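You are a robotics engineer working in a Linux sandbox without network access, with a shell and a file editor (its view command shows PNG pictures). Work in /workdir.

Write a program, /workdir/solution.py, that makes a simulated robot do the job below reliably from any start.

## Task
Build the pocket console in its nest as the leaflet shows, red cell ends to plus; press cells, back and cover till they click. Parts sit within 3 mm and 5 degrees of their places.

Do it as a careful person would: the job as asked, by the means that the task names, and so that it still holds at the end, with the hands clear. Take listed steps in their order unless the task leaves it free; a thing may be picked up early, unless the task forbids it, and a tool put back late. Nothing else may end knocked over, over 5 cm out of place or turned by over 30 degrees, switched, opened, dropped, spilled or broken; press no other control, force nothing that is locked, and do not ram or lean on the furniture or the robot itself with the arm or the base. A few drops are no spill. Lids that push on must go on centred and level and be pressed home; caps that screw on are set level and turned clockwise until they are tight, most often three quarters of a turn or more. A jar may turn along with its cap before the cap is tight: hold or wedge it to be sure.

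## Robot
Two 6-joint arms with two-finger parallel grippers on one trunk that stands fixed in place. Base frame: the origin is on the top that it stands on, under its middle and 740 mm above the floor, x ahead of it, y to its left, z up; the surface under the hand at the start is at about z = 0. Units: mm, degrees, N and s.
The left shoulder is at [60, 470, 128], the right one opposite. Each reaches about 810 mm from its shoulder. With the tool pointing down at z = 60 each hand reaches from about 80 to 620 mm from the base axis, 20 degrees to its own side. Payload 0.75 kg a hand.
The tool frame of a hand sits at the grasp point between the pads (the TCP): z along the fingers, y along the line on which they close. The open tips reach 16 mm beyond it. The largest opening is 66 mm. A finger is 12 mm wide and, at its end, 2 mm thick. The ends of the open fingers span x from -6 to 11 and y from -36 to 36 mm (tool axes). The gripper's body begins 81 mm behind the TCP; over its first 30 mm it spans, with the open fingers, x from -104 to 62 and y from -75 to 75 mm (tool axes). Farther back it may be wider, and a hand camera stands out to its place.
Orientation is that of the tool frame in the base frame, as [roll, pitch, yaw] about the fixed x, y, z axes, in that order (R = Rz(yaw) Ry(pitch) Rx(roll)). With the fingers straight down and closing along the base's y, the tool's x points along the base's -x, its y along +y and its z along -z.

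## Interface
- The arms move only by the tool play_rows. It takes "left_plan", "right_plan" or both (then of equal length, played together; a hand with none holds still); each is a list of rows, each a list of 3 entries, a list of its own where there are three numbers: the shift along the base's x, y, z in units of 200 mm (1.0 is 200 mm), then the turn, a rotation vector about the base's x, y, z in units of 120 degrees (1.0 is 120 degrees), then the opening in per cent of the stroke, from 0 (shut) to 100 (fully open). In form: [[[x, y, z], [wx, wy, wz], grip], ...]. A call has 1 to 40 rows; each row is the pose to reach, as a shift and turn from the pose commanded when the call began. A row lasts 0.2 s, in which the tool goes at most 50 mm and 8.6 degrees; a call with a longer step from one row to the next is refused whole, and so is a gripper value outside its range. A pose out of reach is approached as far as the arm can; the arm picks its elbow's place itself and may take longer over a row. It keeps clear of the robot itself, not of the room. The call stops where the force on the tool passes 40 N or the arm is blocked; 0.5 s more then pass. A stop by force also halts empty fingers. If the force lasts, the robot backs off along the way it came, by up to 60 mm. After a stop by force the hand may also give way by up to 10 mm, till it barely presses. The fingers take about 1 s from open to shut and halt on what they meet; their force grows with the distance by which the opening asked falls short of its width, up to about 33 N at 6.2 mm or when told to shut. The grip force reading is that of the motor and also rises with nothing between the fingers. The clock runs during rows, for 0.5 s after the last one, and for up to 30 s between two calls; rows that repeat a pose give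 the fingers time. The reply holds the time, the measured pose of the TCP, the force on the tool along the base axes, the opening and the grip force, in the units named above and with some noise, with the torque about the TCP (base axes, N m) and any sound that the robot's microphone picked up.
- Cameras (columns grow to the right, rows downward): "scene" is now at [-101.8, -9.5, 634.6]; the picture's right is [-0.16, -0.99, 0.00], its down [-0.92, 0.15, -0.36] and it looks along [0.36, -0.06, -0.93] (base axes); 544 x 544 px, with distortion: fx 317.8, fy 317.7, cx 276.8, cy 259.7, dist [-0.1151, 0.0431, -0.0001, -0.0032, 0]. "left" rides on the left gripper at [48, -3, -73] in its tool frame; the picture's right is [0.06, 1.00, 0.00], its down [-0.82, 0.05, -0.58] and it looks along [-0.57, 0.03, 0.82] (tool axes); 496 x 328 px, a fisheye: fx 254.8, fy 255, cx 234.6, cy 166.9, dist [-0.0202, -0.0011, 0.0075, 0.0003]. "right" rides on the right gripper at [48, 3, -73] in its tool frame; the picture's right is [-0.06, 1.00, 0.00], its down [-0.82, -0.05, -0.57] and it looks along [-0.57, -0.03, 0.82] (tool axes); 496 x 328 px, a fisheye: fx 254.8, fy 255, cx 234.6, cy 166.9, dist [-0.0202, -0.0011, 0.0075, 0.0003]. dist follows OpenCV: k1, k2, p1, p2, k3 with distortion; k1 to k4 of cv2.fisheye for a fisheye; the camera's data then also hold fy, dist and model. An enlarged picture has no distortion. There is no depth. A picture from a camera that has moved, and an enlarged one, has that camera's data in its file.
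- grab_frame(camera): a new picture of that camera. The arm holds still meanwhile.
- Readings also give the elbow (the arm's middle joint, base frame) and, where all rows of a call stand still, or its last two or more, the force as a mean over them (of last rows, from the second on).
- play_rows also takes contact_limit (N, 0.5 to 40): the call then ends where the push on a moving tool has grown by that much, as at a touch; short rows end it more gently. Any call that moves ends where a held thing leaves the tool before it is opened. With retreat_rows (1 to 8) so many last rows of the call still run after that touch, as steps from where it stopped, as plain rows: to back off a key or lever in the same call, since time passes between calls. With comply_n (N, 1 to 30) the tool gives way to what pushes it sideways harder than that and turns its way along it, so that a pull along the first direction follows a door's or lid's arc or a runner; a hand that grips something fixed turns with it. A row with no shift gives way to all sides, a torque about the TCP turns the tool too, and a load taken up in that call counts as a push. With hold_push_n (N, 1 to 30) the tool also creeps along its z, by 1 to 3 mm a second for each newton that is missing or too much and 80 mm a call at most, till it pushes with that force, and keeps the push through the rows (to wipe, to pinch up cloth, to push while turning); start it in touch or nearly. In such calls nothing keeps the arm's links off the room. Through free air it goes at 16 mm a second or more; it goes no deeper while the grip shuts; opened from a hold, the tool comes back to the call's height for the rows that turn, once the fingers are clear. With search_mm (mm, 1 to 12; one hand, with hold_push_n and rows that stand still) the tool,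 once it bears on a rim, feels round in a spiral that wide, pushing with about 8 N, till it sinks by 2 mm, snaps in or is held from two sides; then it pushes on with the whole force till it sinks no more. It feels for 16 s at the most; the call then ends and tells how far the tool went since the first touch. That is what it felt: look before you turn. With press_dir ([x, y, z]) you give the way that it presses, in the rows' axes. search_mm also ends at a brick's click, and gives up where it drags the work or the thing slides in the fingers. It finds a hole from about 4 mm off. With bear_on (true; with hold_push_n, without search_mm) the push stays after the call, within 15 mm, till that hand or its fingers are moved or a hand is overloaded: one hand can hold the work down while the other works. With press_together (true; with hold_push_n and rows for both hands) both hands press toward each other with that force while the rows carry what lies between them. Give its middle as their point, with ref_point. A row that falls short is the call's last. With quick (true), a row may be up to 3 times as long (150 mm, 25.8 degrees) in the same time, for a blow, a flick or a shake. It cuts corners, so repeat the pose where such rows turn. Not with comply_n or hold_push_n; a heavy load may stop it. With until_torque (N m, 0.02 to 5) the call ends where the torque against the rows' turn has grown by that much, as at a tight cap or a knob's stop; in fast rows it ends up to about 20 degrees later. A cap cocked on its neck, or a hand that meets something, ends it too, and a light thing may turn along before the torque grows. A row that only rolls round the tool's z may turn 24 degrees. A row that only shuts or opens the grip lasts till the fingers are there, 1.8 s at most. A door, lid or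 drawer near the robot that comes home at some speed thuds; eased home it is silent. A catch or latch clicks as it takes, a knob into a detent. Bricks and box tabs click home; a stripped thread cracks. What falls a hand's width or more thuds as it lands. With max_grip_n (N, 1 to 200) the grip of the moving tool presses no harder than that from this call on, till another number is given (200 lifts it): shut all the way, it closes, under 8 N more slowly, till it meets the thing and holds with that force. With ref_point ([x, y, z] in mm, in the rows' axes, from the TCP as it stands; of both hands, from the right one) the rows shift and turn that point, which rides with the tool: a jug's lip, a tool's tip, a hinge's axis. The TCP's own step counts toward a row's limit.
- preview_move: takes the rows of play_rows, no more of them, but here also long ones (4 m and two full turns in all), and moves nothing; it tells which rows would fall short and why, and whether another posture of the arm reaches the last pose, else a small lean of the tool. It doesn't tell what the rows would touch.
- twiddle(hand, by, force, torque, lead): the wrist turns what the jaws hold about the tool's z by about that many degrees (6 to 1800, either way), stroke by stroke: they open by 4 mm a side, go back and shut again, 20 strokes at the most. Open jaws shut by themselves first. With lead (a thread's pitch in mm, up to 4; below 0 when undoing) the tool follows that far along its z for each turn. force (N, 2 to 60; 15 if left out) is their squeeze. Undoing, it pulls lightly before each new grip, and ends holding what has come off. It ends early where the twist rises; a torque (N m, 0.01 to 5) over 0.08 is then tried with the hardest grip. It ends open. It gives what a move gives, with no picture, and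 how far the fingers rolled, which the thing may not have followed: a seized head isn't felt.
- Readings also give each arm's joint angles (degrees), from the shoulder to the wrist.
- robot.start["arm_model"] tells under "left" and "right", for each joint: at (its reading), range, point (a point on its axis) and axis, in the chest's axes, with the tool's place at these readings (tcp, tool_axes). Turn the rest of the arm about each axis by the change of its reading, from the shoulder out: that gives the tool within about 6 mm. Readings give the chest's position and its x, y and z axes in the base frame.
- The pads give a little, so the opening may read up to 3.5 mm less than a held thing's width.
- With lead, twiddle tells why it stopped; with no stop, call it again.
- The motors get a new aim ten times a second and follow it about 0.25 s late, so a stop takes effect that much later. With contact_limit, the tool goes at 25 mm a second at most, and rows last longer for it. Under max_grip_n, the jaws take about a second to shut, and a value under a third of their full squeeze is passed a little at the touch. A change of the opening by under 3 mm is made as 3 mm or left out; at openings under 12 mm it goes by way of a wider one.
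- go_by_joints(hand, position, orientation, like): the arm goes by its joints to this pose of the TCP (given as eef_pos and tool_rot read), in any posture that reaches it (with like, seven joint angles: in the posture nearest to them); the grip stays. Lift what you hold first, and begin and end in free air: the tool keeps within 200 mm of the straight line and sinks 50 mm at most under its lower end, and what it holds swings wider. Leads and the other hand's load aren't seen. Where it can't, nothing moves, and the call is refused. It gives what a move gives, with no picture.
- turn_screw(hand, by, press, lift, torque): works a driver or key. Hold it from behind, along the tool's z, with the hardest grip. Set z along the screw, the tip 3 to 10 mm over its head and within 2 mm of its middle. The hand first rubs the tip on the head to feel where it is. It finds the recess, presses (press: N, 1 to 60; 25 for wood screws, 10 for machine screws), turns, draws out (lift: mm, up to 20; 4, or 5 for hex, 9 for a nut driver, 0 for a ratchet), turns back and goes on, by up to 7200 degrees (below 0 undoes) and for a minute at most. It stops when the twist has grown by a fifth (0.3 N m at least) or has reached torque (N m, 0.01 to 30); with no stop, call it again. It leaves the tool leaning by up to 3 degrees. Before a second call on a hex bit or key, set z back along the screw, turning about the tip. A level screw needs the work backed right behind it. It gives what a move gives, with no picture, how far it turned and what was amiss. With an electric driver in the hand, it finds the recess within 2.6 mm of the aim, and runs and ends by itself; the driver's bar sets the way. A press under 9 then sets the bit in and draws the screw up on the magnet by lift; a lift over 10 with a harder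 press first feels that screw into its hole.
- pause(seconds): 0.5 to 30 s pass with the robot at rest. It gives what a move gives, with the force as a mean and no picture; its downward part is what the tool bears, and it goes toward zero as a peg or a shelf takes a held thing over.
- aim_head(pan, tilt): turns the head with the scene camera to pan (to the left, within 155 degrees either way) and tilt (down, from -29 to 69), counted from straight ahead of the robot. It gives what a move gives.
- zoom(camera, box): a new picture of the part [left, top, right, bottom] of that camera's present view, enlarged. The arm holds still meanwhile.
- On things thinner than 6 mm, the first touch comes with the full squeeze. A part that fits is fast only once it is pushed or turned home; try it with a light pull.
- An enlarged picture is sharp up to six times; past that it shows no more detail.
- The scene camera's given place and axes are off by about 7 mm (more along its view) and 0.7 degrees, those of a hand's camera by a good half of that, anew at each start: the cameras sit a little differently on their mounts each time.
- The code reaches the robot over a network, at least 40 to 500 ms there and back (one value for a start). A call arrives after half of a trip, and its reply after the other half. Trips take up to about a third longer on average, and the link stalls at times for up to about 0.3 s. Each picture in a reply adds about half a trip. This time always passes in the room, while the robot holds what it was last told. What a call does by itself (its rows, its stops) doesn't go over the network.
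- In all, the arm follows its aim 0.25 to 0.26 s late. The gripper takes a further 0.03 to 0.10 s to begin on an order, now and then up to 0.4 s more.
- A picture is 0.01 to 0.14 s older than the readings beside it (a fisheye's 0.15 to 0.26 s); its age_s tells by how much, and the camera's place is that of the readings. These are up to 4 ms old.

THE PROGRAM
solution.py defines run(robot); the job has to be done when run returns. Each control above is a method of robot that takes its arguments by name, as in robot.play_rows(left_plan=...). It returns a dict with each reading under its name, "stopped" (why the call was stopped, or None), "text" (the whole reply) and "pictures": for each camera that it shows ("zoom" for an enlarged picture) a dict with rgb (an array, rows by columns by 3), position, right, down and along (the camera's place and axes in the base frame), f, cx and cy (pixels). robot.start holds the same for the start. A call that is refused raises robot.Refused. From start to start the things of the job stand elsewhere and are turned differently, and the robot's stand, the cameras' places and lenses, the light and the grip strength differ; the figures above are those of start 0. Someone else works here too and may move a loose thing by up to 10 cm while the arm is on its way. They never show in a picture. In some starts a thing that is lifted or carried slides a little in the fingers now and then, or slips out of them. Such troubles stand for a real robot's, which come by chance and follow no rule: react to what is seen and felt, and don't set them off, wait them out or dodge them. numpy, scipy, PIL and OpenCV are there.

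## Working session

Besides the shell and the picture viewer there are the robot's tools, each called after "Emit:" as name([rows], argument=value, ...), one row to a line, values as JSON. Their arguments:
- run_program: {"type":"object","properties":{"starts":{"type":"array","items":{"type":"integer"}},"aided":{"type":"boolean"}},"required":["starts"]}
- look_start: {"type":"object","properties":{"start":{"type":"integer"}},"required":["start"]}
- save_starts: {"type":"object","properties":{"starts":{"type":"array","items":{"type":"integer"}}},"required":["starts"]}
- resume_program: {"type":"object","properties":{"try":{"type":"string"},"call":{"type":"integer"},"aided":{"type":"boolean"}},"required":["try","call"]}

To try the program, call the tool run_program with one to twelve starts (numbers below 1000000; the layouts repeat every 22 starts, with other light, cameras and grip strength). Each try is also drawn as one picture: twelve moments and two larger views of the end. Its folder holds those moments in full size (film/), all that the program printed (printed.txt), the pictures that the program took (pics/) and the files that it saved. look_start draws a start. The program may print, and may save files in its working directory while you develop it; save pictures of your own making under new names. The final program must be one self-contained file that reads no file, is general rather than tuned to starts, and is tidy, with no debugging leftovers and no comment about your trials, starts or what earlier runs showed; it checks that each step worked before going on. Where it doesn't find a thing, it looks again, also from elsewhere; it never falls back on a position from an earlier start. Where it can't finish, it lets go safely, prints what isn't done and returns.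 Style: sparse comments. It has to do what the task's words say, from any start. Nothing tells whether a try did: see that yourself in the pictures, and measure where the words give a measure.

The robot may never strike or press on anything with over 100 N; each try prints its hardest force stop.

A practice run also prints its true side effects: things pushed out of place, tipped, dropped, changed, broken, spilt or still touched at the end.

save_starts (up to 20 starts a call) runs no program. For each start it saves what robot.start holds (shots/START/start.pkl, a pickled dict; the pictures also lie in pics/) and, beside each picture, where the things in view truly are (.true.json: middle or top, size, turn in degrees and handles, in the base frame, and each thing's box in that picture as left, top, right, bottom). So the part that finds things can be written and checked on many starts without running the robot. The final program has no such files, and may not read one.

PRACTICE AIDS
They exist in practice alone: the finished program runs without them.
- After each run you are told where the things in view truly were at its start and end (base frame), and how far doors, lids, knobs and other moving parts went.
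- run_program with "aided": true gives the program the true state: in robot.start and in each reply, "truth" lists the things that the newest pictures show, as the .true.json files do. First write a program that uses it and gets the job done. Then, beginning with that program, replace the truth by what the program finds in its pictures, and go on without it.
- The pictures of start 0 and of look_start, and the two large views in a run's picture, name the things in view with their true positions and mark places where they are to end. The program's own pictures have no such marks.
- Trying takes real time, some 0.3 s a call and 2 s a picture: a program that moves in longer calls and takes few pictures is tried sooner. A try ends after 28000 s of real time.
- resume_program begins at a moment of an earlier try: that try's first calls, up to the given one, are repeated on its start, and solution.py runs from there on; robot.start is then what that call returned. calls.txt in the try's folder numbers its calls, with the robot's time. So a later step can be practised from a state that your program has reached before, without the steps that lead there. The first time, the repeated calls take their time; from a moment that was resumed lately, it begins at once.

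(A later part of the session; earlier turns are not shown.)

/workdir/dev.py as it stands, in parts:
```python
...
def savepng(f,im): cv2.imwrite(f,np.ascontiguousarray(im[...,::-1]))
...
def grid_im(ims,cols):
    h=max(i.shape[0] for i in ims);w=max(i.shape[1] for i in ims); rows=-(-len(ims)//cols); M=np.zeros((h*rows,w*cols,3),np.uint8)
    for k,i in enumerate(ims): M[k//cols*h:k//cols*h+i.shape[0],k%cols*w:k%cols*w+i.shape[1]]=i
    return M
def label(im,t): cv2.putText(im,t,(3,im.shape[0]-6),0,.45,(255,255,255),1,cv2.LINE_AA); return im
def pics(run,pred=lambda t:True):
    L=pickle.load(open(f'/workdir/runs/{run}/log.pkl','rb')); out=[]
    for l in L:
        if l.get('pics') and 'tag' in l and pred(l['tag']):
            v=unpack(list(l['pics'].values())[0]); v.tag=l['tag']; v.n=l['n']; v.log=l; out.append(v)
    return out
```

```bash
cd /workdir && cat src/a_geom.py src/b_kin.py src/c_cam.py src/d_shape.py
```

```text
import cv2
import numpy as np
from scipy import ndimage
from scipy.optimize import least_squares
from scipy.spatial.transform import Rotation


# ---------------------------------------------------------------- geometry

def rot(vector_deg):
    return cv2.Rodrigues(np.radians(np.asarray(vector_deg, float)))[0]


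def rotvec(R):
    return np.degrees(Rotation.from_matrix(R[:3, :3]).as_rotvec())


def pose(p=(0, 0, 0), R=None):
    T = np.eye(4)
    T[:3, 3] = p
    if R is not None:
        T[:3, :3] = R
    return T


def turn(x=0.0, y=0.0, z=0.0):
    return pose(R=rot([x, y, z]))


def shift(x=0.0, y=0.0, z=0.0):
    return pose([x, y, z])


def inv(T):
    return pose(-T[:3, :3].T @ T[:3, 3], T[:3, :3].T)


def apply(T, points):
    return np.asarray(points, float) @ T[:3, :3].T + T[:3, 3]


def unit(v):
    v = np.asarray(v, float)
    return v / np.maximum(np.linalg.norm(v, axis=-1, keepdims=True), 1e-12)


def wrap(angle, period=360.0):
    return (angle + period / 2) % period - period / 2


def heading(T):
    return np.degrees(np.arctan2(T[1, 0] - T[0, 1], T[0, 0] + T[1, 1]))


def lean(T):
    return np.degrees(np.arccos(np.clip(T[2, 2], -1, 1)))


def between(a, b):
    axis = np.cross(a, b)
    return rot(unit(axis) * np.degrees(np.arctan2(np.linalg.norm(axis), np.dot(a, b))))


def blend(A, B, s):
    return pose(A[:3, 3] + s * (B[:3, 3] - A[:3, 3]), rot(s * rotvec(B[:3, :3] @ A[:3, :3].T)) @ A[:3, :3])


def gap(A, B):
    return np.concatenate([B[:3, 3] - A[:3, 3], rotvec(B[:3, :3] @ A[:3, :3].T)])


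def nudge(T, d):
    return pose(T[:3, 3] + d[:3], rot(d[3:]) @ T[:3, :3])


DOWN = turn(y=180)


class Chain:
    """The six moving joints of one arm, in the base frame."""

    def __init__(self, model, chest):
        live = [i for i, (low, high) in enumerate(model["range"]) if high > low]
        self.live = live
        self.at = np.array(model["at"])[live]
        self.range = np.array(model["range"])[live]
        self.point = apply(chest, np.array(model["point"])[live])
        self.axis = unit(np.array(model["axis"])[live] @ chest[:3, :3].T)
        axes = Rotation.from_matrix(np.array(model["tool_axes"]).T).as_matrix()
        self.tool = chest @ pose(model["tcp"], axes)

    def forward(self, q):
        T, points, axes = np.eye(4), [], []
        for point, axis, angle in zip(self.point, self.axis, q - self.at):
            points.append(apply(T, point))
            axes.append(T[:3, :3] @ axis)
            R = rot(axis * angle)
            T = T @ pose(point - R @ point, R)
        T = T @ self.tool
        axes = np.array(axes)
        jacobian = np.vstack([np.radians(np.cross(axes, T[:3, 3] - points)).T, axes.T])
        return T, jacobian

    def fk(self, q):
        return self.forward(q)[0]

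    def ik(self, T, q):
        q = np.array(q, float)
        for _ in range(60):
            now, jacobian = self.forward(q)
            step = np.linalg.lstsq(jacobian, gap(now, T), rcond=1e-5)[0]
            size = np.abs(step).max()
            q += step * min(1.0, 15.0 / max(size, 1e-9))
            if size < 1e-4:
                break
        return q


# ---------------------------------------------------------------- pictures

class View:
    """A picture with its lens; T is the camera's pose in the frame that is worked in."""

    def __init__(self, data):
        self.rgb = np.asarray(data["rgb"])
        self.f = np.array([data["f"], data.get("fy", data["f"])], float)
        self.c = np.array([data["cx"], data["cy"]], float)
        self.k = np.asarray(data["dist"], float) if "dist" in data else None
        self.fisheye = data.get("model") == "fisheye"
        u, _, v = np.linalg.svd(np.array([data["right"], data["down"], data["along"]], float).T)
        self.T = pose(data["position"], u @ v)
        self.size = np.array(self.rgb.shape[1::-1])

    def pixel(self, local):
        xy = local[..., :2] / np.maximum(local[..., 2:], 1e-3)
        if self.k is not None:
            k, r2 = self.k, np.sum(xy ** 2, -1, keepdims=True) + 1e-12
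            if self.fisheye:
                a = np.arctan(np.sqrt(r2))
                xy = xy / np.sqrt(r2) * a * (1 + k[0] * a ** 2 + k[1] * a ** 4 + k[2] * a ** 6 + k[3] * a ** 8)
            else:
                cross = 2 * xy[..., :1] * xy[..., 1:]
                xy = xy * (1 + k[0] * r2 + k[1] * r2 ** 2) + cross * k[[2, 3]] + (r2 + 2 * xy ** 2) * k[[3, 2]]
        return xy * self.f + self.c

    def project(self, points):
        return self.pixel(apply(inv(self.T), points))

    def rays(self, pixels):
        xy = (np.asarray(pixels, float) - self.c) / self.f
        if self.k is not None:
            flat = xy.reshape(-1, 1, 2)
            undo = cv2.fisheye.undistortPoints if self.fisheye else cv2.undistortPoints
            xy = undo(flat, np.eye(3), self.k).reshape(xy.shape)
        return unit(np.concatenate([xy, np.ones_like(xy[..., :1])], -1)) @ self.T[:3, :3].T

    def on_level(self, pixels, z):
        d = self.rays(pixels)
        return self.T[:3, 3] + d * (z - self.T[2, 3]) / np.minimum(d[..., 2:], -1e-3)

    def inside(self, pixels, margin=0):
        return np.all((pixels >= margin) & (pixels <= self.size - 1 - margin), -1)


# ---------------------------------------------------------------- solid models

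class Solid:
    """A convex body between two outlines with equally many corners, less any holes."""

    def __init__(self, low, high, colour=None, holes=(), traced=True):
        self.low, self.high = np.array(low, float), np.array(high, float)
        self.colour, self.holes, self.traced = colour, list(holes), traced
        corners = np.vstack([self.low, self.high])
        self.middle = corners.mean(0)
        self.radius = np.linalg.norm(corners - self.middle, axis=1).max()
        low2, high2 = np.roll(self.low, -1, 0), np.roll(self.high, -1, 0)
        caps = [np.cross(ring, np.roll(ring, -1, 0)).sum(0) for ring in (self.low, self.high)]
        normals = unit(np.vstack([np.cross(high2 - self.low, self.high - low2), caps]))
        on = np.vstack([(self.low + high2) / 2, self.low.mean(0), self.high.mean(0)])
        self.normals = normals * np.where(np.sum(normals * (on - self.middle), 1) < 0, -1, 1)[:, None]
        self.offsets = (corners @ self.normals.T).max(0)
        n = len(self.low)
        side = self.normals[:n]
        self.edges = np.concatenate([
            np.stack([self.high, high2, side, np.tile(self.normals[-1], (n, 1))], 1),
            np.stack([self.low, low2, side, np.tile(self.normals[-2], (n, 1))], 1),
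            np.stack([self.low, self.high, side, np.roll(side, 1, 0)], 1)])
        if np.linalg.norm(self.high.mean(0) - self.low.mean(0)) < 0.15:
            self.edges = self.edges[:n]

    def moved(self, T):
        return Solid(apply(T, self.low), apply(T, self.high), self.colour,
                     [h.moved(T) for h in self.holes], self.traced)

    def span(self, origin, rays):
        slope = rays @ self.normals.T
        t = (self.offsets - self.normals @ origin) / np.where(np.abs(slope) < 1e-9, 1e-9, slope)
        ins, outs = np.where(slope < -1e-9, t, -1e9), np.where(slope >= -1e-9, t, 1e9)
        return ins.max(1), outs.min(1), ins.argmax(1), outs.argmin(1)

    def hit(self, origin, rays):
        t, end, face, _ = self.span(origin, rays)
        normal = self.normals[face]
        spans = [(h, *h.span(origin, rays)) for h in self.holes]
        for hole, a, b, _, out in spans * min(len(spans), 2):
            through = (a <= t + 1e-2) & (b > t) & (b > a)
            t = np.where(through, b, t)
            normal[through] = -hole.normals[out[through]]
        return np.where((t < end - 2e-2) & (t > 0), t, np.inf), normal

    def depth(self, points):
        """How far points lie inside (negative: at least that far outside)."""
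        d = (self.offsets - points @ self.normals.T).min(-1)
        for hole in self.holes:
            d = np.minimum(d, -hole.depth(points))
        return d


def prism(outline, z0, z1, colour=None, top=None, **more):
    outline = np.asarray(outline, float)
    top = outline if top is None else np.asarray(top, float)
    return Solid(np.c_[outline, np.full(len(outline), z0)], np.c_[top, np.full(len(top), z1)], colour, **more)


def block(x0, x1, y0, y1, z0, z1, colour=None, **more):
    return prism([(x0, y0), (x1, y0), (x1, y1), (x0, y1)], z0, z1, colour, **more)


def slab(x, y, dx, dy, z0, z1, colour=None, **more):
    return block(x - dx / 2, x + dx / 2, y - dy / 2, y + dy / 2, z0, z1, colour, **more)


def circle(x, y, r, n=32):
    a = (np.arange(n) + 0.5) * 2 * np.pi / n
    return np.c_[np.cos(a), np.sin(a)] * r * (1 + 3.3 / n ** 2) + (x, y)


def disc(x, y, r, z0, z1, colour=None, r1=None, **more):
    n = 32 if r > 4 else 20
    return prism(circle(x, y, r, n), z0, z1, colour, circle(x, y, r1 or r, n), **more)


class Shape:
    def __init__(self, solids):
        self.solids = solids
        self.middles = np.array([s.middle for s in solids])
        self.radii = np.array([s.radius for s in solids])
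        traced = [(p, p is not s) for s in solids if s.traced for p in [s] + s.holes if p.traced]
        self.edges = np.concatenate([p.edges for p, _ in traced]) if traced else np.zeros((0, 4, 3))
        self.hollow = np.concatenate([np.full(len(p.edges), h) for p, h in traced] + [np.zeros(0, bool)])
        self.corners = np.vstack([np.vstack([s.low, s.high]) for s in solids])

    def depth(self, points):
        return np.max([s.depth(points) for s in self.solids], 0)


def cast(bodies, origin, rays):
    """Distance, shaded colour and body number of what each ray meets; bodies are (shape, pose)."""
    distance, colour, owner = np.full(len(rays), np.inf), np.full((len(rays), 3), np.nan), np.full(len(rays), -1)
    for number, (shape, T) in enumerate(bodies):
        o, d = apply(inv(T), origin), rays @ T[:3, :3]
        to = shape.middles - o
        near = np.sum(to ** 2, 1) - (d @ to.T) ** 2 < shape.radii ** 2
        for k in np.flatnonzero(near.any(0)):
            solid, which = shape.solids[k], np.flatnonzero(near[:, k])
            t, normal = solid.hit(o, d[which])
            first = t < distance[which]
            which = which[first]
            distance[which], owner[which] = t[first], number
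            light = 0.62 + 0.38 * (normal[first] @ T[2, :3])
            colour[which] = np.nan if solid.colour is None else np.outer(light, solid.colour)
    return distance, colour, owner


# ---------------------------------------------------------------- fitting models to edges

class Trace:
    """Points on a model's edges that a view should show, with the colour step expected across each."""

    def __init__(self, view, shape, T, others=(), count=500):
        self.view = view
        eye = view.T[:3, 3]
        a, b, n1, n2 = shape.edges.transpose(1, 0, 2)
        toward = apply(inv(T), eye) - (a + b) / 2
        f1, f2 = np.sum(n1 * toward, 1) > 0, np.sum(n2 * toward, 1) > 0
        sharp = np.sum(n1 * n2, 1) < 0.85
        usable = np.where(sharp, f1 | f2 | shape.hollow, (f1 != f2) & ~shape.hollow)
        reach = np.linalg.norm(np.cross(b - a, unit(toward)), axis=1) / np.linalg.norm(toward, axis=1)
        ends = np.cumsum(reach * view.f[0] * usable)
        at = np.arange(1.0, ends[-1], max(2.5, ends[-1] / 12000))
        edge = np.searchsorted(ends, at)
        part = (ends[edge] - at) / (ends - np.r_[0, ends[:-1]])[edge]
        points = a[edge] + (b - a)[edge] * part[:, None]
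        local = apply(inv(view.T) @ T, points)
        keep = np.flatnonzero(view.inside(view.pixel(local), 4) & (local[:, 2] > 15))
        if len(keep) > 2 * count:
            keep = keep[np.linspace(0, len(keep) - 1, 2 * count).astype(int)]
        self.edge, self.part, self.points = edge[keep], part[keep], points[keep]
        self.tangents = unit(b - a)[self.edge]
        self.step, self.weight = np.zeros((len(keep), 3)), np.ones(len(keep))
        if not len(keep):
            return
        px, normal = self.place(T)
        world = apply(T, self.points)
        rays = np.vstack([unit(world - eye), view.rays(px + 1.2 * normal), view.rays(px - 1.2 * normal)])
        distance, colour, owner = cast([(shape, T), *others], eye, rays)
        distance, colour, owner = distance.reshape(3, -1), colour.reshape(3, -1, 3), owner.reshape(3, -1)
        own = np.linalg.norm(world - eye, axis=1)
        step = colour[1] - colour[2]
        size = np.linalg.norm(step, axis=1)
        drop = np.abs(np.minimum(distance[1], 1e4) - np.minimum(distance[2], 1e4)) > 1.5 + 6 * own / view.f[0]
        touches = (np.abs(distance[1:] - own) < 0.6 + 5 * own / view.f[0]) & (owner[1:] == 0)
        covered = ((distance[1:] < own - 1.0) & (owner[1:] > 0)).any(0)
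        plain = size < 12
        self.step = np.nan_to_num(unit(step)) * ~plain[:, None]
        self.weight = np.where(plain, 0.4, np.clip(np.nan_to_num(size, nan=70) / 70, 0.5, 1.0))
        self.select((distance[0] > own - 0.35) & touches.any(0) & ~covered & (~plain | drop))

    def select(self, keep):
        for name in ("edge", "part", "points", "tangents", "step", "weight"):
            setattr(self, name, getattr(self, name)[keep])

    def place(self, T):
        M = inv(self.view.T) @ T
        px = self.view.pixel(apply(M, self.points))
        along = unit(self.view.pixel(apply(M, self.points + 0.1 * self.tangents)) - px)
        return px, np.c_[-along[:, 1], along[:, 0]]

    def response(self, px, normal, offsets):
        """The strength of the expected edge at offsets (points, n, 2) from each point."""
        at = (px[:, None] + offsets).astype(np.float32)
        gx, gy = (cv2.remap(g, at, None, cv2.INTER_LINEAR) for g in gradients(self.view))
        g = gx * normal[:, None, :1] + gy * normal[:, None, 1:]
        size = np.linalg.norm(g, axis=2)
        aligned = size / (np.sqrt(np.sum(gx ** 2 + gy ** 2, 2)) + 0.3)
        signed = np.einsum("pnc,pc->pn", g, self.step)
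        signed = np.maximum(signed, 0) ** 2 / (size + 1e-6)
        return np.where(self.step.any(1)[:, None], signed, 0.7 * size) * aligned ** 2

    def match(self, T, reach):
        """Finds the edge across each point, within reach pixels."""
        px, normal = self.place(T)
        s = np.arange(-np.ceil(reach) - 1, np.ceil(reach) + 1.5)
        r = self.response(px, normal, s[None, :, None] * normal[:, None])
        peak = (r[:, 1:-1] >= r[:, :-2]) & (r[:, 1:-1] > r[:, 2:])
        k = 1 + np.argmax(peak * np.sqrt(r[:, 1:-1]) * np.exp(-0.7 * (s[1:-1] / reach) ** 2), 1)
        i = np.arange(len(k))
        before, here, after = r[i, k - 1], r[i, k], r[i, k + 1]
        off = s[k] + np.clip(0.5 * (after - before) / np.maximum(2 * here - before - after, 1e-6), -0.5, 0.5)
        self.normal, self.found = normal, px + off[:, None] * normal
        self.strength = np.clip((here - 0.8) / 2.0, 0, 1) * peak[i, k - 1]
        return off

    def misses(self, T):
        return np.sum((self.view.project(apply(T, self.points)) - self.found) * self.normal, 1)


def gradients(view):
    if not hasattr(view, "gradients"):
        smooth = cv2.GaussianBlur(view.rgb.astype(np.float32), (0, 0), 0.9)
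        view.gradients = [cv2.Sobel(smooth, -1, 1 - k, k) / 8 for k in (0, 1)]
    return view.gradients


def scale(view, point):
    """Pixels per millimetre at a point."""
    return view.f[0] / np.linalg.norm(point - view.T[:3, 3])


class Fit:
    """A pose with the share of the model's edges that agree, and how well each direction is known."""

    def __init__(self, T, score=0.0, count=0, information=None, centre=None):
        self.T, self.score, self.count, self.information, self.centre = T, score, count, information, centre


def fit(views, shape, T, others=(), reach=2.0, spread=(5, 5, 5, 5, 5, 5), prior=None, count=500, centre=None):
    """Moves a model onto the edges in the views. spread: how far (mm, degrees) it may be from prior.

    others are the bodies round it, or a function that gives them for a view.
    """
    prior = T if prior is None else prior
    middle = shape.corners.mean(0) if centre is None else centre
    around = others if callable(others) else lambda view: others
    to_middle, stiffness = shift(*middle), np.diag(1.0 / np.square(spread))
    traces, traced_at, H = [], None, stiffness
    size = np.linalg.norm(shape.corners - middle, axis=1).max()
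    for turn_number in range(12):
        moved = np.inf if traced_at is None else np.abs(gap(traced_at, T) * np.repeat([1, size / 57], 3)).max()
        if moved > 0.8 or (turn_number == 6 and moved > 0.2):
            traces = [Trace(v, shape, T, around(v), count) for v in views]
            traces, traced_at = [t for t in traces if len(t.points) > 5], T
        if not traces:
            return Fit(T)
        spans = [max(reach * scale(t.view, apply(T, t.points.mean(0))), 2.5) for t in traces]
        for trace, span in zip(traces, spans):
            trace.match(T, span)
        slopes = []
        for trace in traces:
            base = trace.misses(T)
            slopes.append(np.array([trace.misses(nudge(T @ to_middle, d) @ inv(to_middle)) - base
                                    for d in 0.01 * np.eye(6)]).T / 0.01)
        misses, d = [t.misses(T) for t in traces], np.zeros(6)
        off = gap(prior @ to_middle, T @ to_middle)
        for soft in (1.0, 0.5, 0.3, 0.3):
            H, g = stiffness.copy(), stiffness @ off
            for trace, span, J, miss in zip(traces, spans, slopes, misses):
                w = trace.weight * trace.strength / (1 + ((miss + J @ d) / (soft * span)) ** 2) ** 2
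                w = w * min(1.0, 150 / len(w)) / max(1.0, span / 5) ** 2
                H += J.T @ (J * w[:, None])
                g += J.T @ (w * miss)
            d = -np.linalg.solve(H, g)
        T = nudge(T @ to_middle, d) @ inv(to_middle)
        if max(spans) <= 2.5 and np.abs(d).max() < 0.03:
            break
        reach *= 0.6
    agree = total = 0.0
    for trace in traces:
        close = np.abs(trace.match(T, 2.5)) < max(1.2, 0.18 * scale(trace.view, apply(T, middle)))
        agree += np.sum(trace.weight * trace.strength * close)
        total += trace.weight.sum()
    return Fit(T, agree / total, total, H, apply(T, middle))


def slide(view, shape, T, others=(), reach=15.0, turns=(0,), count=200):
    """Tries a model at shifts across the view, and turned about the upright; gives the best pose and its merit."""
    trace, best = Trace(view, shape, T, others, count), (T, 0.0)
    if len(trace.points) < 6:
        return best
    middle = apply(T, trace.points.mean(0))
    span = reach * scale(view, middle)
    grid = np.linspace(-span, span, 2 * int(np.clip(span / 2.0, 2, 14)) + 1)
    pitch = grid[1] - grid[0]
    offsets = np.stack(np.meshgrid(grid, grid), -1).reshape(1, -1, 2)
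    coarse = View.__new__(View)
    coarse.__dict__ = dict(view.__dict__)
    if pitch > 2.2:
        smooth = cv2.GaussianBlur(view.rgb.astype(np.float32), (0, 0), 0.45 * pitch)
        coarse.gradients = [cv2.Sobel(smooth, -1, 1 - k, k) / 8 * pitch / 2 for k in (0, 1)]
    trace.view = coarse
    for angle in turns:
        turned = shift(*middle) @ turn(z=angle) @ shift(*-middle) @ T
        r = trace.response(*trace.place(turned), offsets)
        merit = trace.weight @ (r / (r + 5.0)) / trace.weight.sum()
        k = np.argmax(merit)
        if merit[k] > best[1]:
            at = view.project(middle)
            eye, swing = view.T[:3, 3], between(*view.rays([at, at + offsets[0, k]]))
            best = shift(*(eye + swing @ (middle - eye) - middle)) @ turned, merit[k]
    return best
```

```bash
cd /workdir && cat exp/lib0.py dev.py ba.py m_face2.py; cat exp/e5.py
```

```text
import pickle
def cam_T(p):
    R=np.array([p['right'],p['down'],p['along']]).T
    u,_,v=np.linalg.svd(R)
    return pose(p['position'],u@v)
def tool_T(r,side):
    return pose(r[side+'_eef_pos'],Rotation.from_euler('xyz',r[side+'_tool_rot'],degrees=True).as_matrix())
class Rig:
    def __init__(s,robot):
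        s.robot=robot; s.r=robot.start; s.cmd={k:tool_T(s.r,k) for k in('left','right')}; s.grip={'left':100,'right':100}; s.log=[]; s.n=0; s.ch={k:Chain(s.r['arm_model'][k],pose([0,0,128])) for k in s.cmd}
    def call(s,name,**kw):
        o=getattr(s.robot,name)(**kw); s.n+=1
        if 'left_eef_pos' in o: s.r=o
        s.log.append(dict(n=s.n,name=name,kw=kw,cmd={k:v.copy() for k,v in s.cmd.items()},out={k:v for k,v in o.items() if k not in('pictures',)},tool={k:s.T(k) for k in s.cmd},pics={k:pack(p) for k,p in o.get('pictures',{}).items()}))
        return o
    def T(s,side): return tool_T(s.r,side)
    def go(s,side,T,grip=None,step=30,hold=0,**kw):
        A=s.cmd[side]; d=gap(A,T); n=int(max(1,np.ceil(np.linalg.norm(d[:3])/step),np.ceil(np.linalg.norm(d[3:])/7)))
        if grip is not None: s.grip[side]=grip
        rows=[[list(d[:3]*(i+1)/n/200),list(d[3:]*(i+1)/n/120),s.grip[side]] for i in range(n)]
        rows+=[rows[-1]]*hold
        s.cmd[side]=T
        o=s.call('play_rows',**{side+'_plan':rows},**kw)
        if o['stopped']: print('stopped',o['stopped'])
        return o
    def q(s,side): return s.ch[side].ik(s.T(side),np.array(s.r[side+'_joint angles'])[s.ch[side].live])
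    def rows(s,side,Ts,grip=None):
        if grip is not None: s.grip[side]=grip
        D=[gap(s.cmd[side],T) for T in Ts]; s.cmd[side]=Ts[-1]
        o=s.call('play_rows',**{side+'_plan':[[list(d[:3]/200),list(d[3:]/120),s.grip[side]] for d in D]})
        if o['stopped']: print('stopped',o['stopped'])
        return o
    def save(s): pickle.dump(s.log,open('log.pkl','wb'))
def down(x,y,z,yaw=0,tilt=0,roll=0): return shift(x,y,z)@turn(z=yaw)@turn(y=tilt)@turn(x=roll)@DOWN
np.set_printoptions(precision=2,suppress=True,linewidth=200)
def zoom_at(g,cam,base,pt,half):
    """base: View of that camera with the present pose; half in px"""
    c=base.project(pt); b=[c[0]-half,c[1]-half,c[0]+half,c[1]+half]
    W,H=base.size
    dx=max(0,-b[0])-max(0,b[2]-W); dy=max(0,-b[1])-max(0,b[3]-H)
    b=[b[0]+dx,b[1]+dy,b[2]+dx,b[3]+dy]
    return g.call('zoom',camera=cam,box=[float(v) for v in b])
def aim(pt,dist,yaw=0,off=20,up=18):
    """tool pose whose camera sees pt at dist, off degrees from the vertical, up degrees above the picture's middle"""
    tilt=-(off-(35-up))
    T=down(0,0,0,yaw,tilt)
    a=np.radians(35-up); p=np.array([48,0,-73])+dist*np.array([-np.sin(a),0,np.cos(a)])
    T[:3,3]=np.asarray(pt,float)-T[:3,:3]@p
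    return T
def pack(p):
    d={k:v for k,v in p.items() if k!='rgb'}; d['jpg']=cv2.imencode('.jpg',p['rgb'][...,::-1],[cv2.IMWRITE_JPEG_QUALITY,97,cv2.IMWRITE_JPEG_SAMPLING_FACTOR,cv2.IMWRITE_JPEG_SAMPLING_FACTOR_444])[1]; return d
def unpack(d):
    d=dict(d); d['rgb']=cv2.imdecode(d['jpg'],1)[...,::-1].copy(); return View(d)
def jump(g,side,T):
    q=g.ch[side].ik(T,g.q(side)); like=list(q[:2])+[0]+list(q[2:])
    try:
        g.call('go_by_joints',hand=side,position=[float(x) for x in T[:3,3]],orientation=[float(x) for x in Rotation.from_matrix(T[:3,:3]).as_euler('xyz',degrees=True)],like=[float(x) for x in like]); g.cmd[side]=T; return True
    except g.robot.Refused as e: print('refused',T[:3,3],q,str(e)[:150]); return False
import pickle,json,glob,sys,os
for f in ['src/a_geom.py','src/b_kin.py','src/c_cam.py','src/d_shape.py','exp/lib0.py']: exec(open('/workdir/'+f).read())
def start(s): return pickle.load(open(f'/workdir/shots/{s}/start.pkl','rb'))
def chain(st,side): return Chain(st['arm_model'][side],pose([0,0,128]))
COL=[(200,0,0),(0,0,220),(0,150,0),(200,120,0),(150,0,150),(0,160,160)]
def plot(series,w=700,h=220,title='',dots=False,ylim=None):
    im=np.full((h,w,3),255,np.uint8)
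    S=[(np.arange(len(s)),np.asarray(s)) if not isinstance(s,tuple) else (np.asarray(s[0]),np.asarray(s[1])) for s in series]
    x0=min(s[0].min() for s in S);x1=max(s[0].max() for s in S);y0=min(s[1].min() for s in S);y1=max(s[1].max() for s in S)
    if ylim: y0,y1=ylim
    f=lambda x,y:(int(50+(x-x0)/(x1-x0+1e-9)*(w-60)),int(h-18-(y-y0)/(y1-y0+1e-9)*(h-30)))
    for v in np.linspace(y0,y1,5):
        cv2.line(im,f(x0,v),f(x1,v),(220,220,220)); cv2.putText(im,f'{v:.2f}',(0,f(x0,v)[1]+3),0,.35,(0,0,0))
    for v in np.linspace(x0,x1,5): cv2.putText(im,f'{v:.2f}',(f(v,y0)[0]-20,h-3),0,.35,(0,0,0))
    for k,(x,y) in enumerate(S):
        P=[f(a,b) for a,b in zip(x,y)]
        for p in P: cv2.circle(im,p,2,COL[k%6],-1)
        if not dots: cv2.polylines(im,[np.array(P)],False,COL[k%6],1,cv2.LINE_AA)
    cv2.putText(im,title,(60,12),0,.45,(0,0,0))
    return im
def savepng(f,im): cv2.imwrite(f,np.ascontiguousarray(im[...,::-1]))
from PIL import Image
def load(f):
    d=json.load(open(f.replace('.png','.json'))); d['rgb']=np.array(Image.open(f).convert('RGB')); return View(d)
def ortho(v,T,z,xr,yr,s=10,grid=5,vert=None):
    """picture of plane z of frame T; up=+x, left=+y"""
    xs=xr[1]-np.arange(int((xr[1]-xr[0])*s))/s; ys=yr[1]-np.arange(int((yr[1]-yr[0])*s))/s
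    X,Y=np.meshgrid(xs,ys,indexing='ij'); P=np.stack([X,Y,np.full_like(X,z)],-1)
    px=v.project(apply(T,P)).astype(np.float32); im=cv2.remap(v.rgb,px,None,cv2.INTER_CUBIC)
    if grid:
        o=im.copy()
        for x in np.arange(np.ceil(xr[0]/grid)*grid,xr[1],grid):
            r=int(round((xr[1]-x)*s)); cv2.line(o,(0,r),(o.shape[1],r),(255,255,255))
        for y in np.arange(np.ceil(yr[0]/grid)*grid,yr[1],grid):
            r=int(round((yr[1]-y)*s)); cv2.line(o,(r,0),(r,o.shape[0]),(255,255,255))
        im=cv2.addWeighted(im,.75,o,.25,0)
        for x in np.arange(np.ceil(xr[0]/grid)*grid,xr[1],grid): cv2.putText(im,f'{x:g}',(0,int((xr[1]-x)*s)+4),0,.38,(255,255,0))
        for y in np.arange(np.ceil(yr[0]/grid)*grid,yr[1],grid): cv2.putText(im,f'{y:g}',(int((yr[1]-y)*s)-8,10),0,.38,(255,255,0))
    return im
def overlay(v,bodies,others=(),k=1,count=1500,gain=1.0,match=True,im=None):
    if im is None: im=cv2.resize(np.clip(255*(v.rgb/255.)**(1/gain),0,255).astype(np.uint8),None,fx=k,fy=k,interpolation=cv2.INTER_CUBIC)
    for i,(sh,T) in enumerate(bodies):
        if not len(sh.edges): continue
        t=Trace(v,sh,T,[b for j,b in enumerate(bodies) if j!=i]+list(others),count)
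        if not len(t.points): continue
        off=t.match(T,2.5); px,_=t.place(T)
        for p,o,s in zip(px,off,t.strength):
            q=(p+.5)*k-.5; cv2.circle(im,(int(q[0]*8),int(q[1]*8)),5,(255,255,0) if (abs(o)<1.2 and s>.3) else (255,0,0),-1,cv2.LINE_AA,3)
    return im
def grid_im(ims,cols):
    h=max(i.shape[0] for i in ims);w=max(i.shape[1] for i in ims); rows=-(-len(ims)//cols); M=np.zeros((h*rows,w*cols,3),np.uint8)
    for k,i in enumerate(ims): M[k//cols*h:k//cols*h+i.shape[0],k%cols*w:k%cols*w+i.shape[1]]=i
    return M
def label(im,t): cv2.putText(im,t,(3,im.shape[0]-6),0,.45,(255,255,255),1,cv2.LINE_AA); return im
def pics(run,pred=lambda t:True):
    L=pickle.load(open(f'/workdir/runs/{run}/log.pkl','rb')); out=[]
    for l in L:
        if l.get('pics') and 'tag' in l and pred(l['tag']):
            v=unpack(list(l['pics'].values())[0]); v.tag=l['tag']; v.n=l['n']; v.log=l; out.append(v)
    return out
from dev import *
from types import SimpleNamespace as NS
PURPLE,MAT,TAN,STEEL,IVORY=(140,95,195),(120,165,148),(205,192,168),(170,174,184),(215,212,202)
ORANGE,TEAL,BLACK,SILVER,RUBBER=(235,125,55),(55,165,175),(42,42,46),(185,188,195),(200,203,210)
GROUND=Shape([block(-400,900,-900,900,-5,0,MAT,traced=False)])
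def bundle(views,build,P,poses,fixed=(),others=lambda i:[(GROUND,np.eye(4))],reaches=(1.0,.6,.4,.3,.25),pose_sd=(5,5,5,3,3,3),sd=1.5,count=900,shared=False,quiet=False):
    """poses[i]: model pose in view i's frame; refines P (dict) and poses"""
    names=[k for k in P if k not in fixed]; P0=dict(P); n=len(names); m=1 if shared else len(views); poses0=list(poses)
    for reach in reaches:
        sh=build(NS(**P)); dE=[]
        for k in names:
            Q=dict(P); Q[k]+=.01; e=build(NS(**Q)).edges; dE.append((e[:,:2]-sh.edges[:,:2])/.01 if e.shape==sh.edges.shape else 0*sh.edges[:,:2])
        dE=np.array(dE); Js=[];rs=[];ws=[];ss=[]
        for i,v in enumerate(views):
            T=poses[i]; t=Trace(v,sh,T,others(i),count)
            if len(t.points)<10: continue
            span=max(2.5,reach*scale(v,T[:3,3])); t.match(T,span); r=t.misses(T); J=np.zeros((len(r),n+6*m)); pts=t.points.copy()
            for k in range(n):
                e=dE[k][t.edge]; d=e[:,0]+(e[:,1]-e[:,0])*t.part[:,None]
                if d.any(): t.points=pts+.01*d; J[:,k]=(t.misses(T)-r)/.01
            t.points=pts
            for k in range(6): J[:,n+6*(0 if shared else i)+k]=(t.misses(nudge(T,.01*np.eye(6)[k]))-r)/.01
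            Js.append(J);rs.append(r);ws.append(t.weight*t.strength);ss.append(np.full(len(r),span))
        J,r,w,s=np.vstack(Js),np.concatenate(rs),np.concatenate(ws),np.concatenate(ss)
        K=np.r_[np.full(n,1/sd**2),np.tile(1/np.square(pose_sd),m)]*4; off=np.r_[[P[k]-P0[k] for k in names],np.concatenate([gap(poses0[i],poses[i]) for i in range(m)])]; d=np.zeros(len(K))
        for soft in (1,.6,.4,.3,.3):
            ww=w/(1+((r+J@d)/(soft*s))**2)**2; H=J.T@(J*ww[:,None])+np.diag(K); d=-np.linalg.solve(H,J.T@(ww*r)+K*off)
        for k,x in zip(names,d): P[k]+=x
        for i in range(len(views)): j=0 if shared else i; poses[i]=nudge(poses[i],d[n+6*j:n+6*j+6])
    sig=np.sqrt(np.diag(np.linalg.inv(H)))
    if not quiet:
        print('inliers',round(float(np.mean(np.abs(r+J@d)[w>.1]<1)),2),'strong',round(float(np.mean(w>.1)),2))
        print(', '.join(f'{k}={P[k]:.2f}'+('' if x<.08 else f'(±{x:.2f})') for k,x in zip(names,sig)))
    return P,poses
from m_face import *
P.update(clx0=30,clx1=36.5,cey0=73,cey1=79.5,clz=26)
sh=face(NS(**P)); G=[(GROUND,np.eye(4))]; views=[];poses=[]
for f in sorted(glob.glob('runs/006_start0/pics/0[0-3]*.png'))[3:]:
    v=load(f)
    if 'right' in f:
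        T,m=slide(v,sh,shift(170,-30,0),G,25,(-4,-2,0,2,4)); T=fit([v],sh,T,G,reach=4,spread=(15,15,15,5,5,5)).T
        views.append(v);poses.append(T)
    else:
        views.append(v);poses.append(fit([v],sh,T,G,reach=1.5,spread=(.5,.5,.5,.3,.3,.3)).T)
P,poses=bundle(views,face,P,poses,fixed=['wx','wy','fz'],reaches=(1.5,1.5,1,1,.8,.6,.4,.3,.25,.25),pose_sd=(1,1,1,.5,.5,.5))
pickle.dump((P,poses),open('face.pkl','wb'))
sh=face(NS(**P))
savepng('v/a.png',grid_im([overlay(views[i],[(sh,poses[i])],G,count=500) for i in (1,3,5,7,11,13)],3))
def run(robot):
    g=Rig(robot)
    TR={}
    for t in robot.start['truth']: TR.setdefault(t['name'],[]).append(np.array(t['centre']))
    g.go('left',down(250,350,250)); g.go('right',down(200,-250,200))
    def shots(side,T,pts,half,tag):
        T=T.copy(); T[2,3]=max(T[2,3],62)
        q=g.ch[side].ik(T,g.q(side))
        if np.any(q<g.ch[side].range[:,0]+3) or np.any(q>g.ch[side].range[:,1]-3): print('limit',tag,q); return
        g.go(side,T,hold=4)
        if np.abs(gap(T,g.T(side))[3:]).max()>5: print('short',tag); jump(g,side,down(*T[:2,3],170)); return
        b=View(g.call('grab_frame',camera=side)['pictures'][side]); g.log[-1]['tag']=(side,tag,'wide')
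        for k,p in pts:
            if b.inside(b.project(p),10): zoom_at(g,side,b,p,half); g.log[-1]['tag']=(side,tag,k)
    names=['screen module','round contact pad','oval contact pad','shoulder keycap','round orange keycap','round teal keycap','small speaker','cross keycap']
    P=[(n,TR[n][0]) for n in names]
    for yaw,off,c in [(0,12,[160,-270,10]),(0,12,[110,-230,10]),(0,50,[170,-260,10]),(-50,50,[150,-250,10]),(-100,50,[120,-230,10]),(-50,20,[110,-230,10]),(60,45,[150,-250,10]),(120,45,[150,-230,10]),(170,45,[130,-240,10])]:
        shots('right',aim(c,190,yaw,off,up=8),P,45,'keys')
    g.go('right',down(180,-200,150,60))
    F=np.array([170,-30,25.]); FP=[(f'f{i}',F+d) for i,d in enumerate([[-19,-32,8],[19,30,8],[24,52,0],[-16,47,0],[16,-66,5]])]
    for yaw,off in [(0,15),(-75,50),(100,55),(180,50)]:
        if yaw==100: g.go('right',down(170,-80,150,10))
        shots('right',aim(F,150,yaw,off,up=12),FP,41,'face')
    g.go('right',down(200,-200,200,90)); g.go('right',down(250,-380,200))
    B=TR['console main board'][0]; 
    P=[('boardL',B+[0,40,0]),('boardM',B),('boardR',B-[0,40,0]),('back',TR['console back'][0]),('backL',TR['console back'][0]+[0,50,0]),('backR',TR['console back'][0]-[0,50,0]),('cover',TR['battery cover'][0]),('cell',TR['small cell'][0])]
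    for yaw,off,c in [(0,10,B+[30,0,0]),(0,10,B-[40,0,0]),(0,55,B+[10,0,0]),(80,55,B),(150,55,B),(190,60,B+[20,0,0]),(80,15,B),(-70,55,B),(-130,60,B)]:
        shots('left',aim(c,185,yaw,off,up=8),P,50,'board')
    g.go('left',down(200,200,180,-50))
    for yaw,off in [(0,15),(-70,30),(60,30)]: shots('left',aim(F,180,yaw,off),[('f',F)],100,'face')
    g.go('left',down(250,350,250))
    g.save()
```

```bash
cd /workdir && cat m_face.py && rm -f v/a.png && python3 -c "
from dev import *
V=pics('010_start7',lambda t:t[2]=='wide' and t[1]=='keys')
print(len(V))
savepng('v/a.png',grid_im([label(v.rgb.copy(),str(v.n)) for v in V],3))
"
```

```text
from ba import *
P=dict(fz=22.,wz=31.,wx=29,wy=72,wt=2,n0=41,n1=63.5,winx=16.5,winy=22,winz=20.6,tx=10,ty=42,ox=2,oy=57.5,hr=5.4,rr=7.5,sx=-15,sy=48,sri=9.6,sro=10.6,sz=24.5,
 cx=-3.5,cy=-50.5,cl=11,cw=3.9,px=21,py=66.5,pr=2,pz=33,ax=21.5,ay=29.5,bx=-21,by=-32.5,qr=2.7,qz=33,kr=1.7,kz=35.5,k1=.6,k2=37.4,
 lx=20.6,ly=25.6,lt=1.2,lx0=15,ly0=19.5,lz=25,rx0=22,rx1=23.2,ry0=42,ry1=62,rz=26,tbx0=25.4,tbx1=26.6,tby0=20,tby1=28,tbz=37,tcx0=12,tcx1=20,tcy0=68.4,tcy1=69.6,
 gx0=-20,gp=3,gw=1,gl=5.5,nx=47,ny=92,nz=14,clx0=29.3,clx1=35.3,cly=25,clz=26,cey0=72.3,cey1=78.3,cex=20)
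def face(p):
    holes=[slab(0,0,2*p.winx,2*p.winy,p.winz,p.fz),disc(p.tx,p.ty,p.hr,20,p.fz+.02),disc(p.ox,p.oy,p.hr,20,p.fz+.02),
      slab(p.cx,p.cy,2*p.cl,2*p.cw,20,p.fz),slab(p.cx,p.cy,2*p.cw,2*p.cl,20,p.fz)]
    S=[slab(0,0,2*p.wx,2*p.wy,20,p.fz,PURPLE,holes=holes),slab(0,0,2*p.winx,2*p.winy,p.winz-.1,p.winz+.03,(160,168,162),traced=False)]
    for x,y,c in((p.tx,p.ty,TEAL),(p.ox,p.oy,ORANGE)): S.append(disc(x,y,p.rr,p.fz-.03,p.fz+.04,c,holes=[disc(x,y,p.hr,20,p.fz+1,traced=False)]))
    S+=[block(-p.wx,-p.wx+p.wt,-p.wy,p.wy,p.fz,p.wz,PURPLE),block(p.wx-p.wt,p.wx,-p.n0,p.n0,p.fz,p.wz,PURPLE)]
    S.append(disc(p.sx,p.sy,p.sro,p.fz,p.sz,PURPLE,holes=[disc(p.sx,p.sy,p.sri,p.fz,p.sz)]))
    for i in range(4): S.append(slab(p.gx0+i*p.gp,p.sy,p.gw,2*p.gl,p.fz-.03,p.fz+.04,(65,62,70)))
    for x,y in((p.ax,p.ay),(p.bx,p.by)): S+=[disc(x,y,p.qr,p.fz,p.qz,PURPLE),disc(x,y,p.kr,p.qz,p.kz,PURPLE),disc(x,y,p.kr,p.kz,p.k2,PURPLE,r1=p.k1)]
    for b in(-1,1):
        S+=[block(-p.wx+p.wt,p.wx,b*(p.wy-p.wt),b*p.wy,p.fz,p.wz,PURPLE),block(p.wx-p.wt,p.wx,b*p.n1,b*(p.wy-p.wt),p.fz,p.wz,PURPLE),block(p.rx0,p.rx1,b*p.ry0,b*p.ry1,p.fz,p.rz,PURPLE)]
        S+=[block(b*p.clx0,b*p.clx1,-p.cly,p.cly,p.nz,p.clz,IVORY),block(-p.cex,p.cex,b*p.cey0,b*p.cey1,p.nz,p.clz,IVORY)]
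        for a in(-1,1):
            S+=[disc(a*p.px,b*p.py,p.pr,p.fz,p.pz,PURPLE),block(a*p.lx,a*(p.lx+p.lt),b*p.ly0,b*p.ly,p.fz,p.lz,PURPLE),block(a*p.lx0,a*p.lx,b*p.ly,b*(p.ly+p.lt),p.fz,p.lz,PURPLE),
              block(a*p.tbx0,a*p.tbx1,b*p.tby0,b*p.tby1,p.fz,p.tbz,PURPLE),block(a*p.tcx0,a*p.tcx1,b*p.tcy0,b*p.tcy1,p.fz,p.tbz,PURPLE)]
    S.append(slab(0,0,2*p.nx,2*p.ny,0,p.nz,STEEL))
    return Shape(S)
if __name__=='__main__':
    import time
    sh=face(NS(**P)); G=[(GROUND,np.eye(4))]; ims=[]
    for f in ['003_start0/pics/011_zoom','006_start0/pics/005_right','006_start0/pics/011_right','006_start0/pics/017_right','006_start0/pics/023_right','006_start0/pics/028_right','006_start0/pics/035_right']:
        v=load(f'runs/{f}.png'); t0=time.time()
        T,m=slide(v,sh,shift(170,-30,0),G,25,(-4,-2,0,2,4)); t1=time.time()
        F=fit([v],sh,T,G,reach=4,spread=(15,15,15,5,5,5)); print(f,round(m,2),round(F.score,2),gap(shift(170,-30,0),F.T),round(t1-t0,2),round(time.time()-t1,2))
        ims.append(overlay(v,[(sh,F.T)],G))
    savepng('v/a.png',grid_im(ims[:6],3))
8
```

View /workdir/v/a.png

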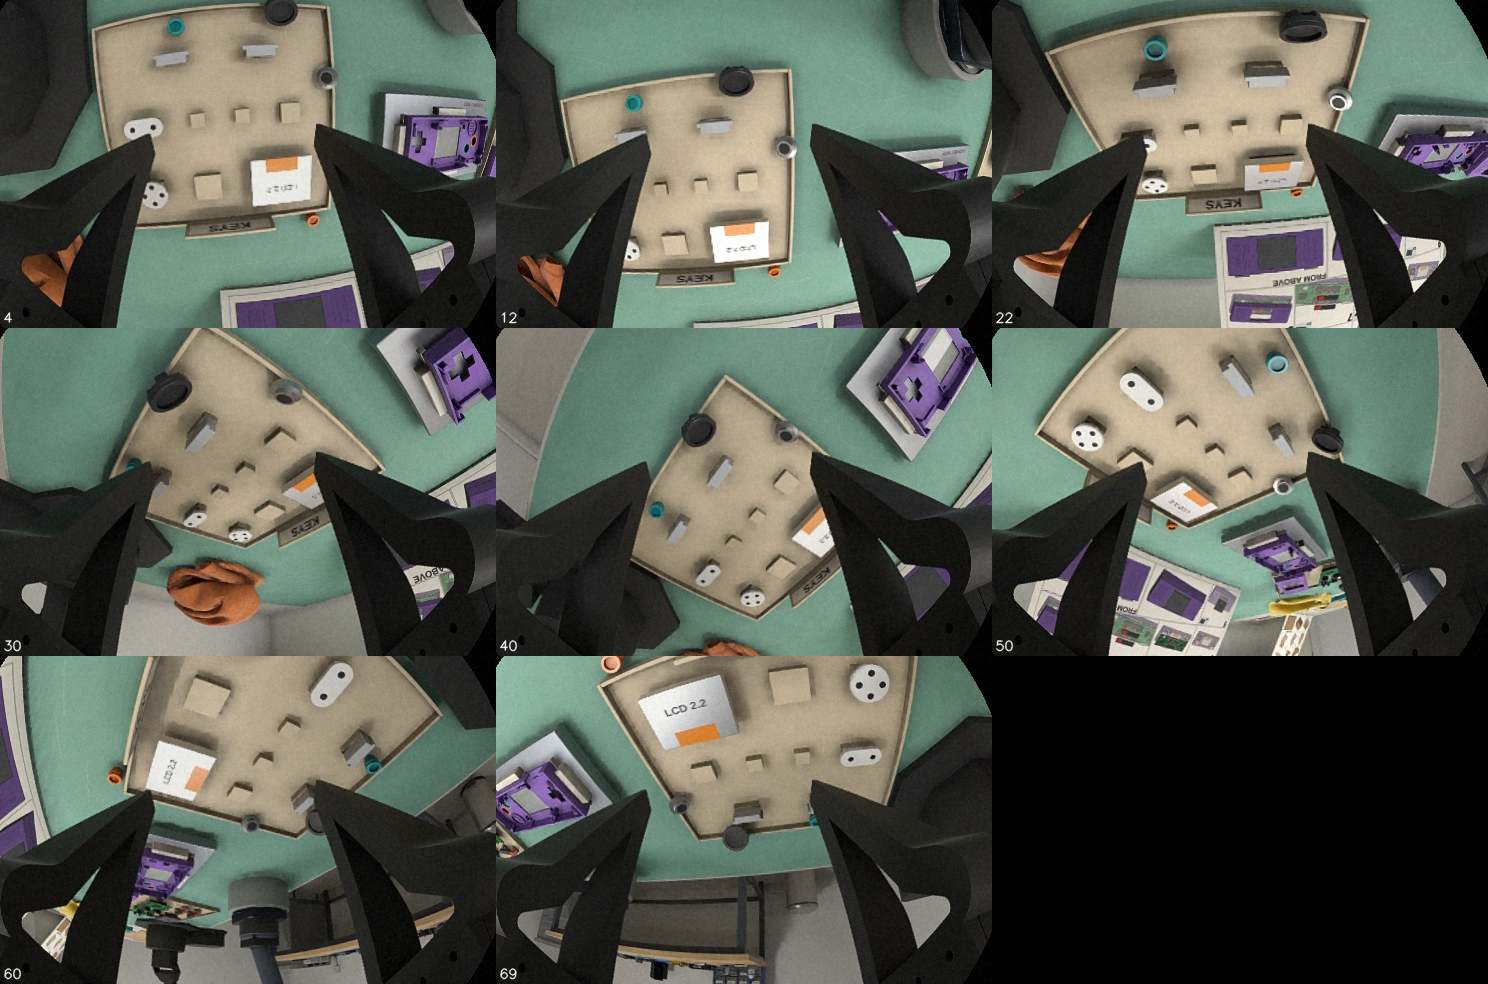

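```bash
cd /workdir && rm -f v/a.png v/b.png && python3 -c "
from dev import *
def crop(v,h=150): 
    im=v.rgb[248-h:248+h,248-h:248+h]; return label(np.clip(255*(im/255.)**.75,0,255).astype(np.uint8),str(v.n))
ims=[]
for n in ['cross keycap','small speaker']:
  for r in ['010_start7','010_start17']:
    V=pics(r,lambda t:t[2]==n)[:6]; ims+=[cv2.resize(crop(v,200),(260,260),interpolation=cv2.INTER_AREA) for v in V]+[np.zeros((260,260,3),np.uint8)]*(6-len(V))
savepng('v/a.png',grid_im(ims,6))
ims=[]
for n in ['round orange keycap','round teal keycap']:
  for r in ['010_start7','010_start17']:
    V=pics(r,lambda t:t[2]==n)[:6]; ims+=[crop(v,130) for v in V]+[np.zeros((260,260,3),np.uint8)]*(6-len(V))
savepng('v/b.png',grid_im(ims,6))
"
```

```text
(no output)
```

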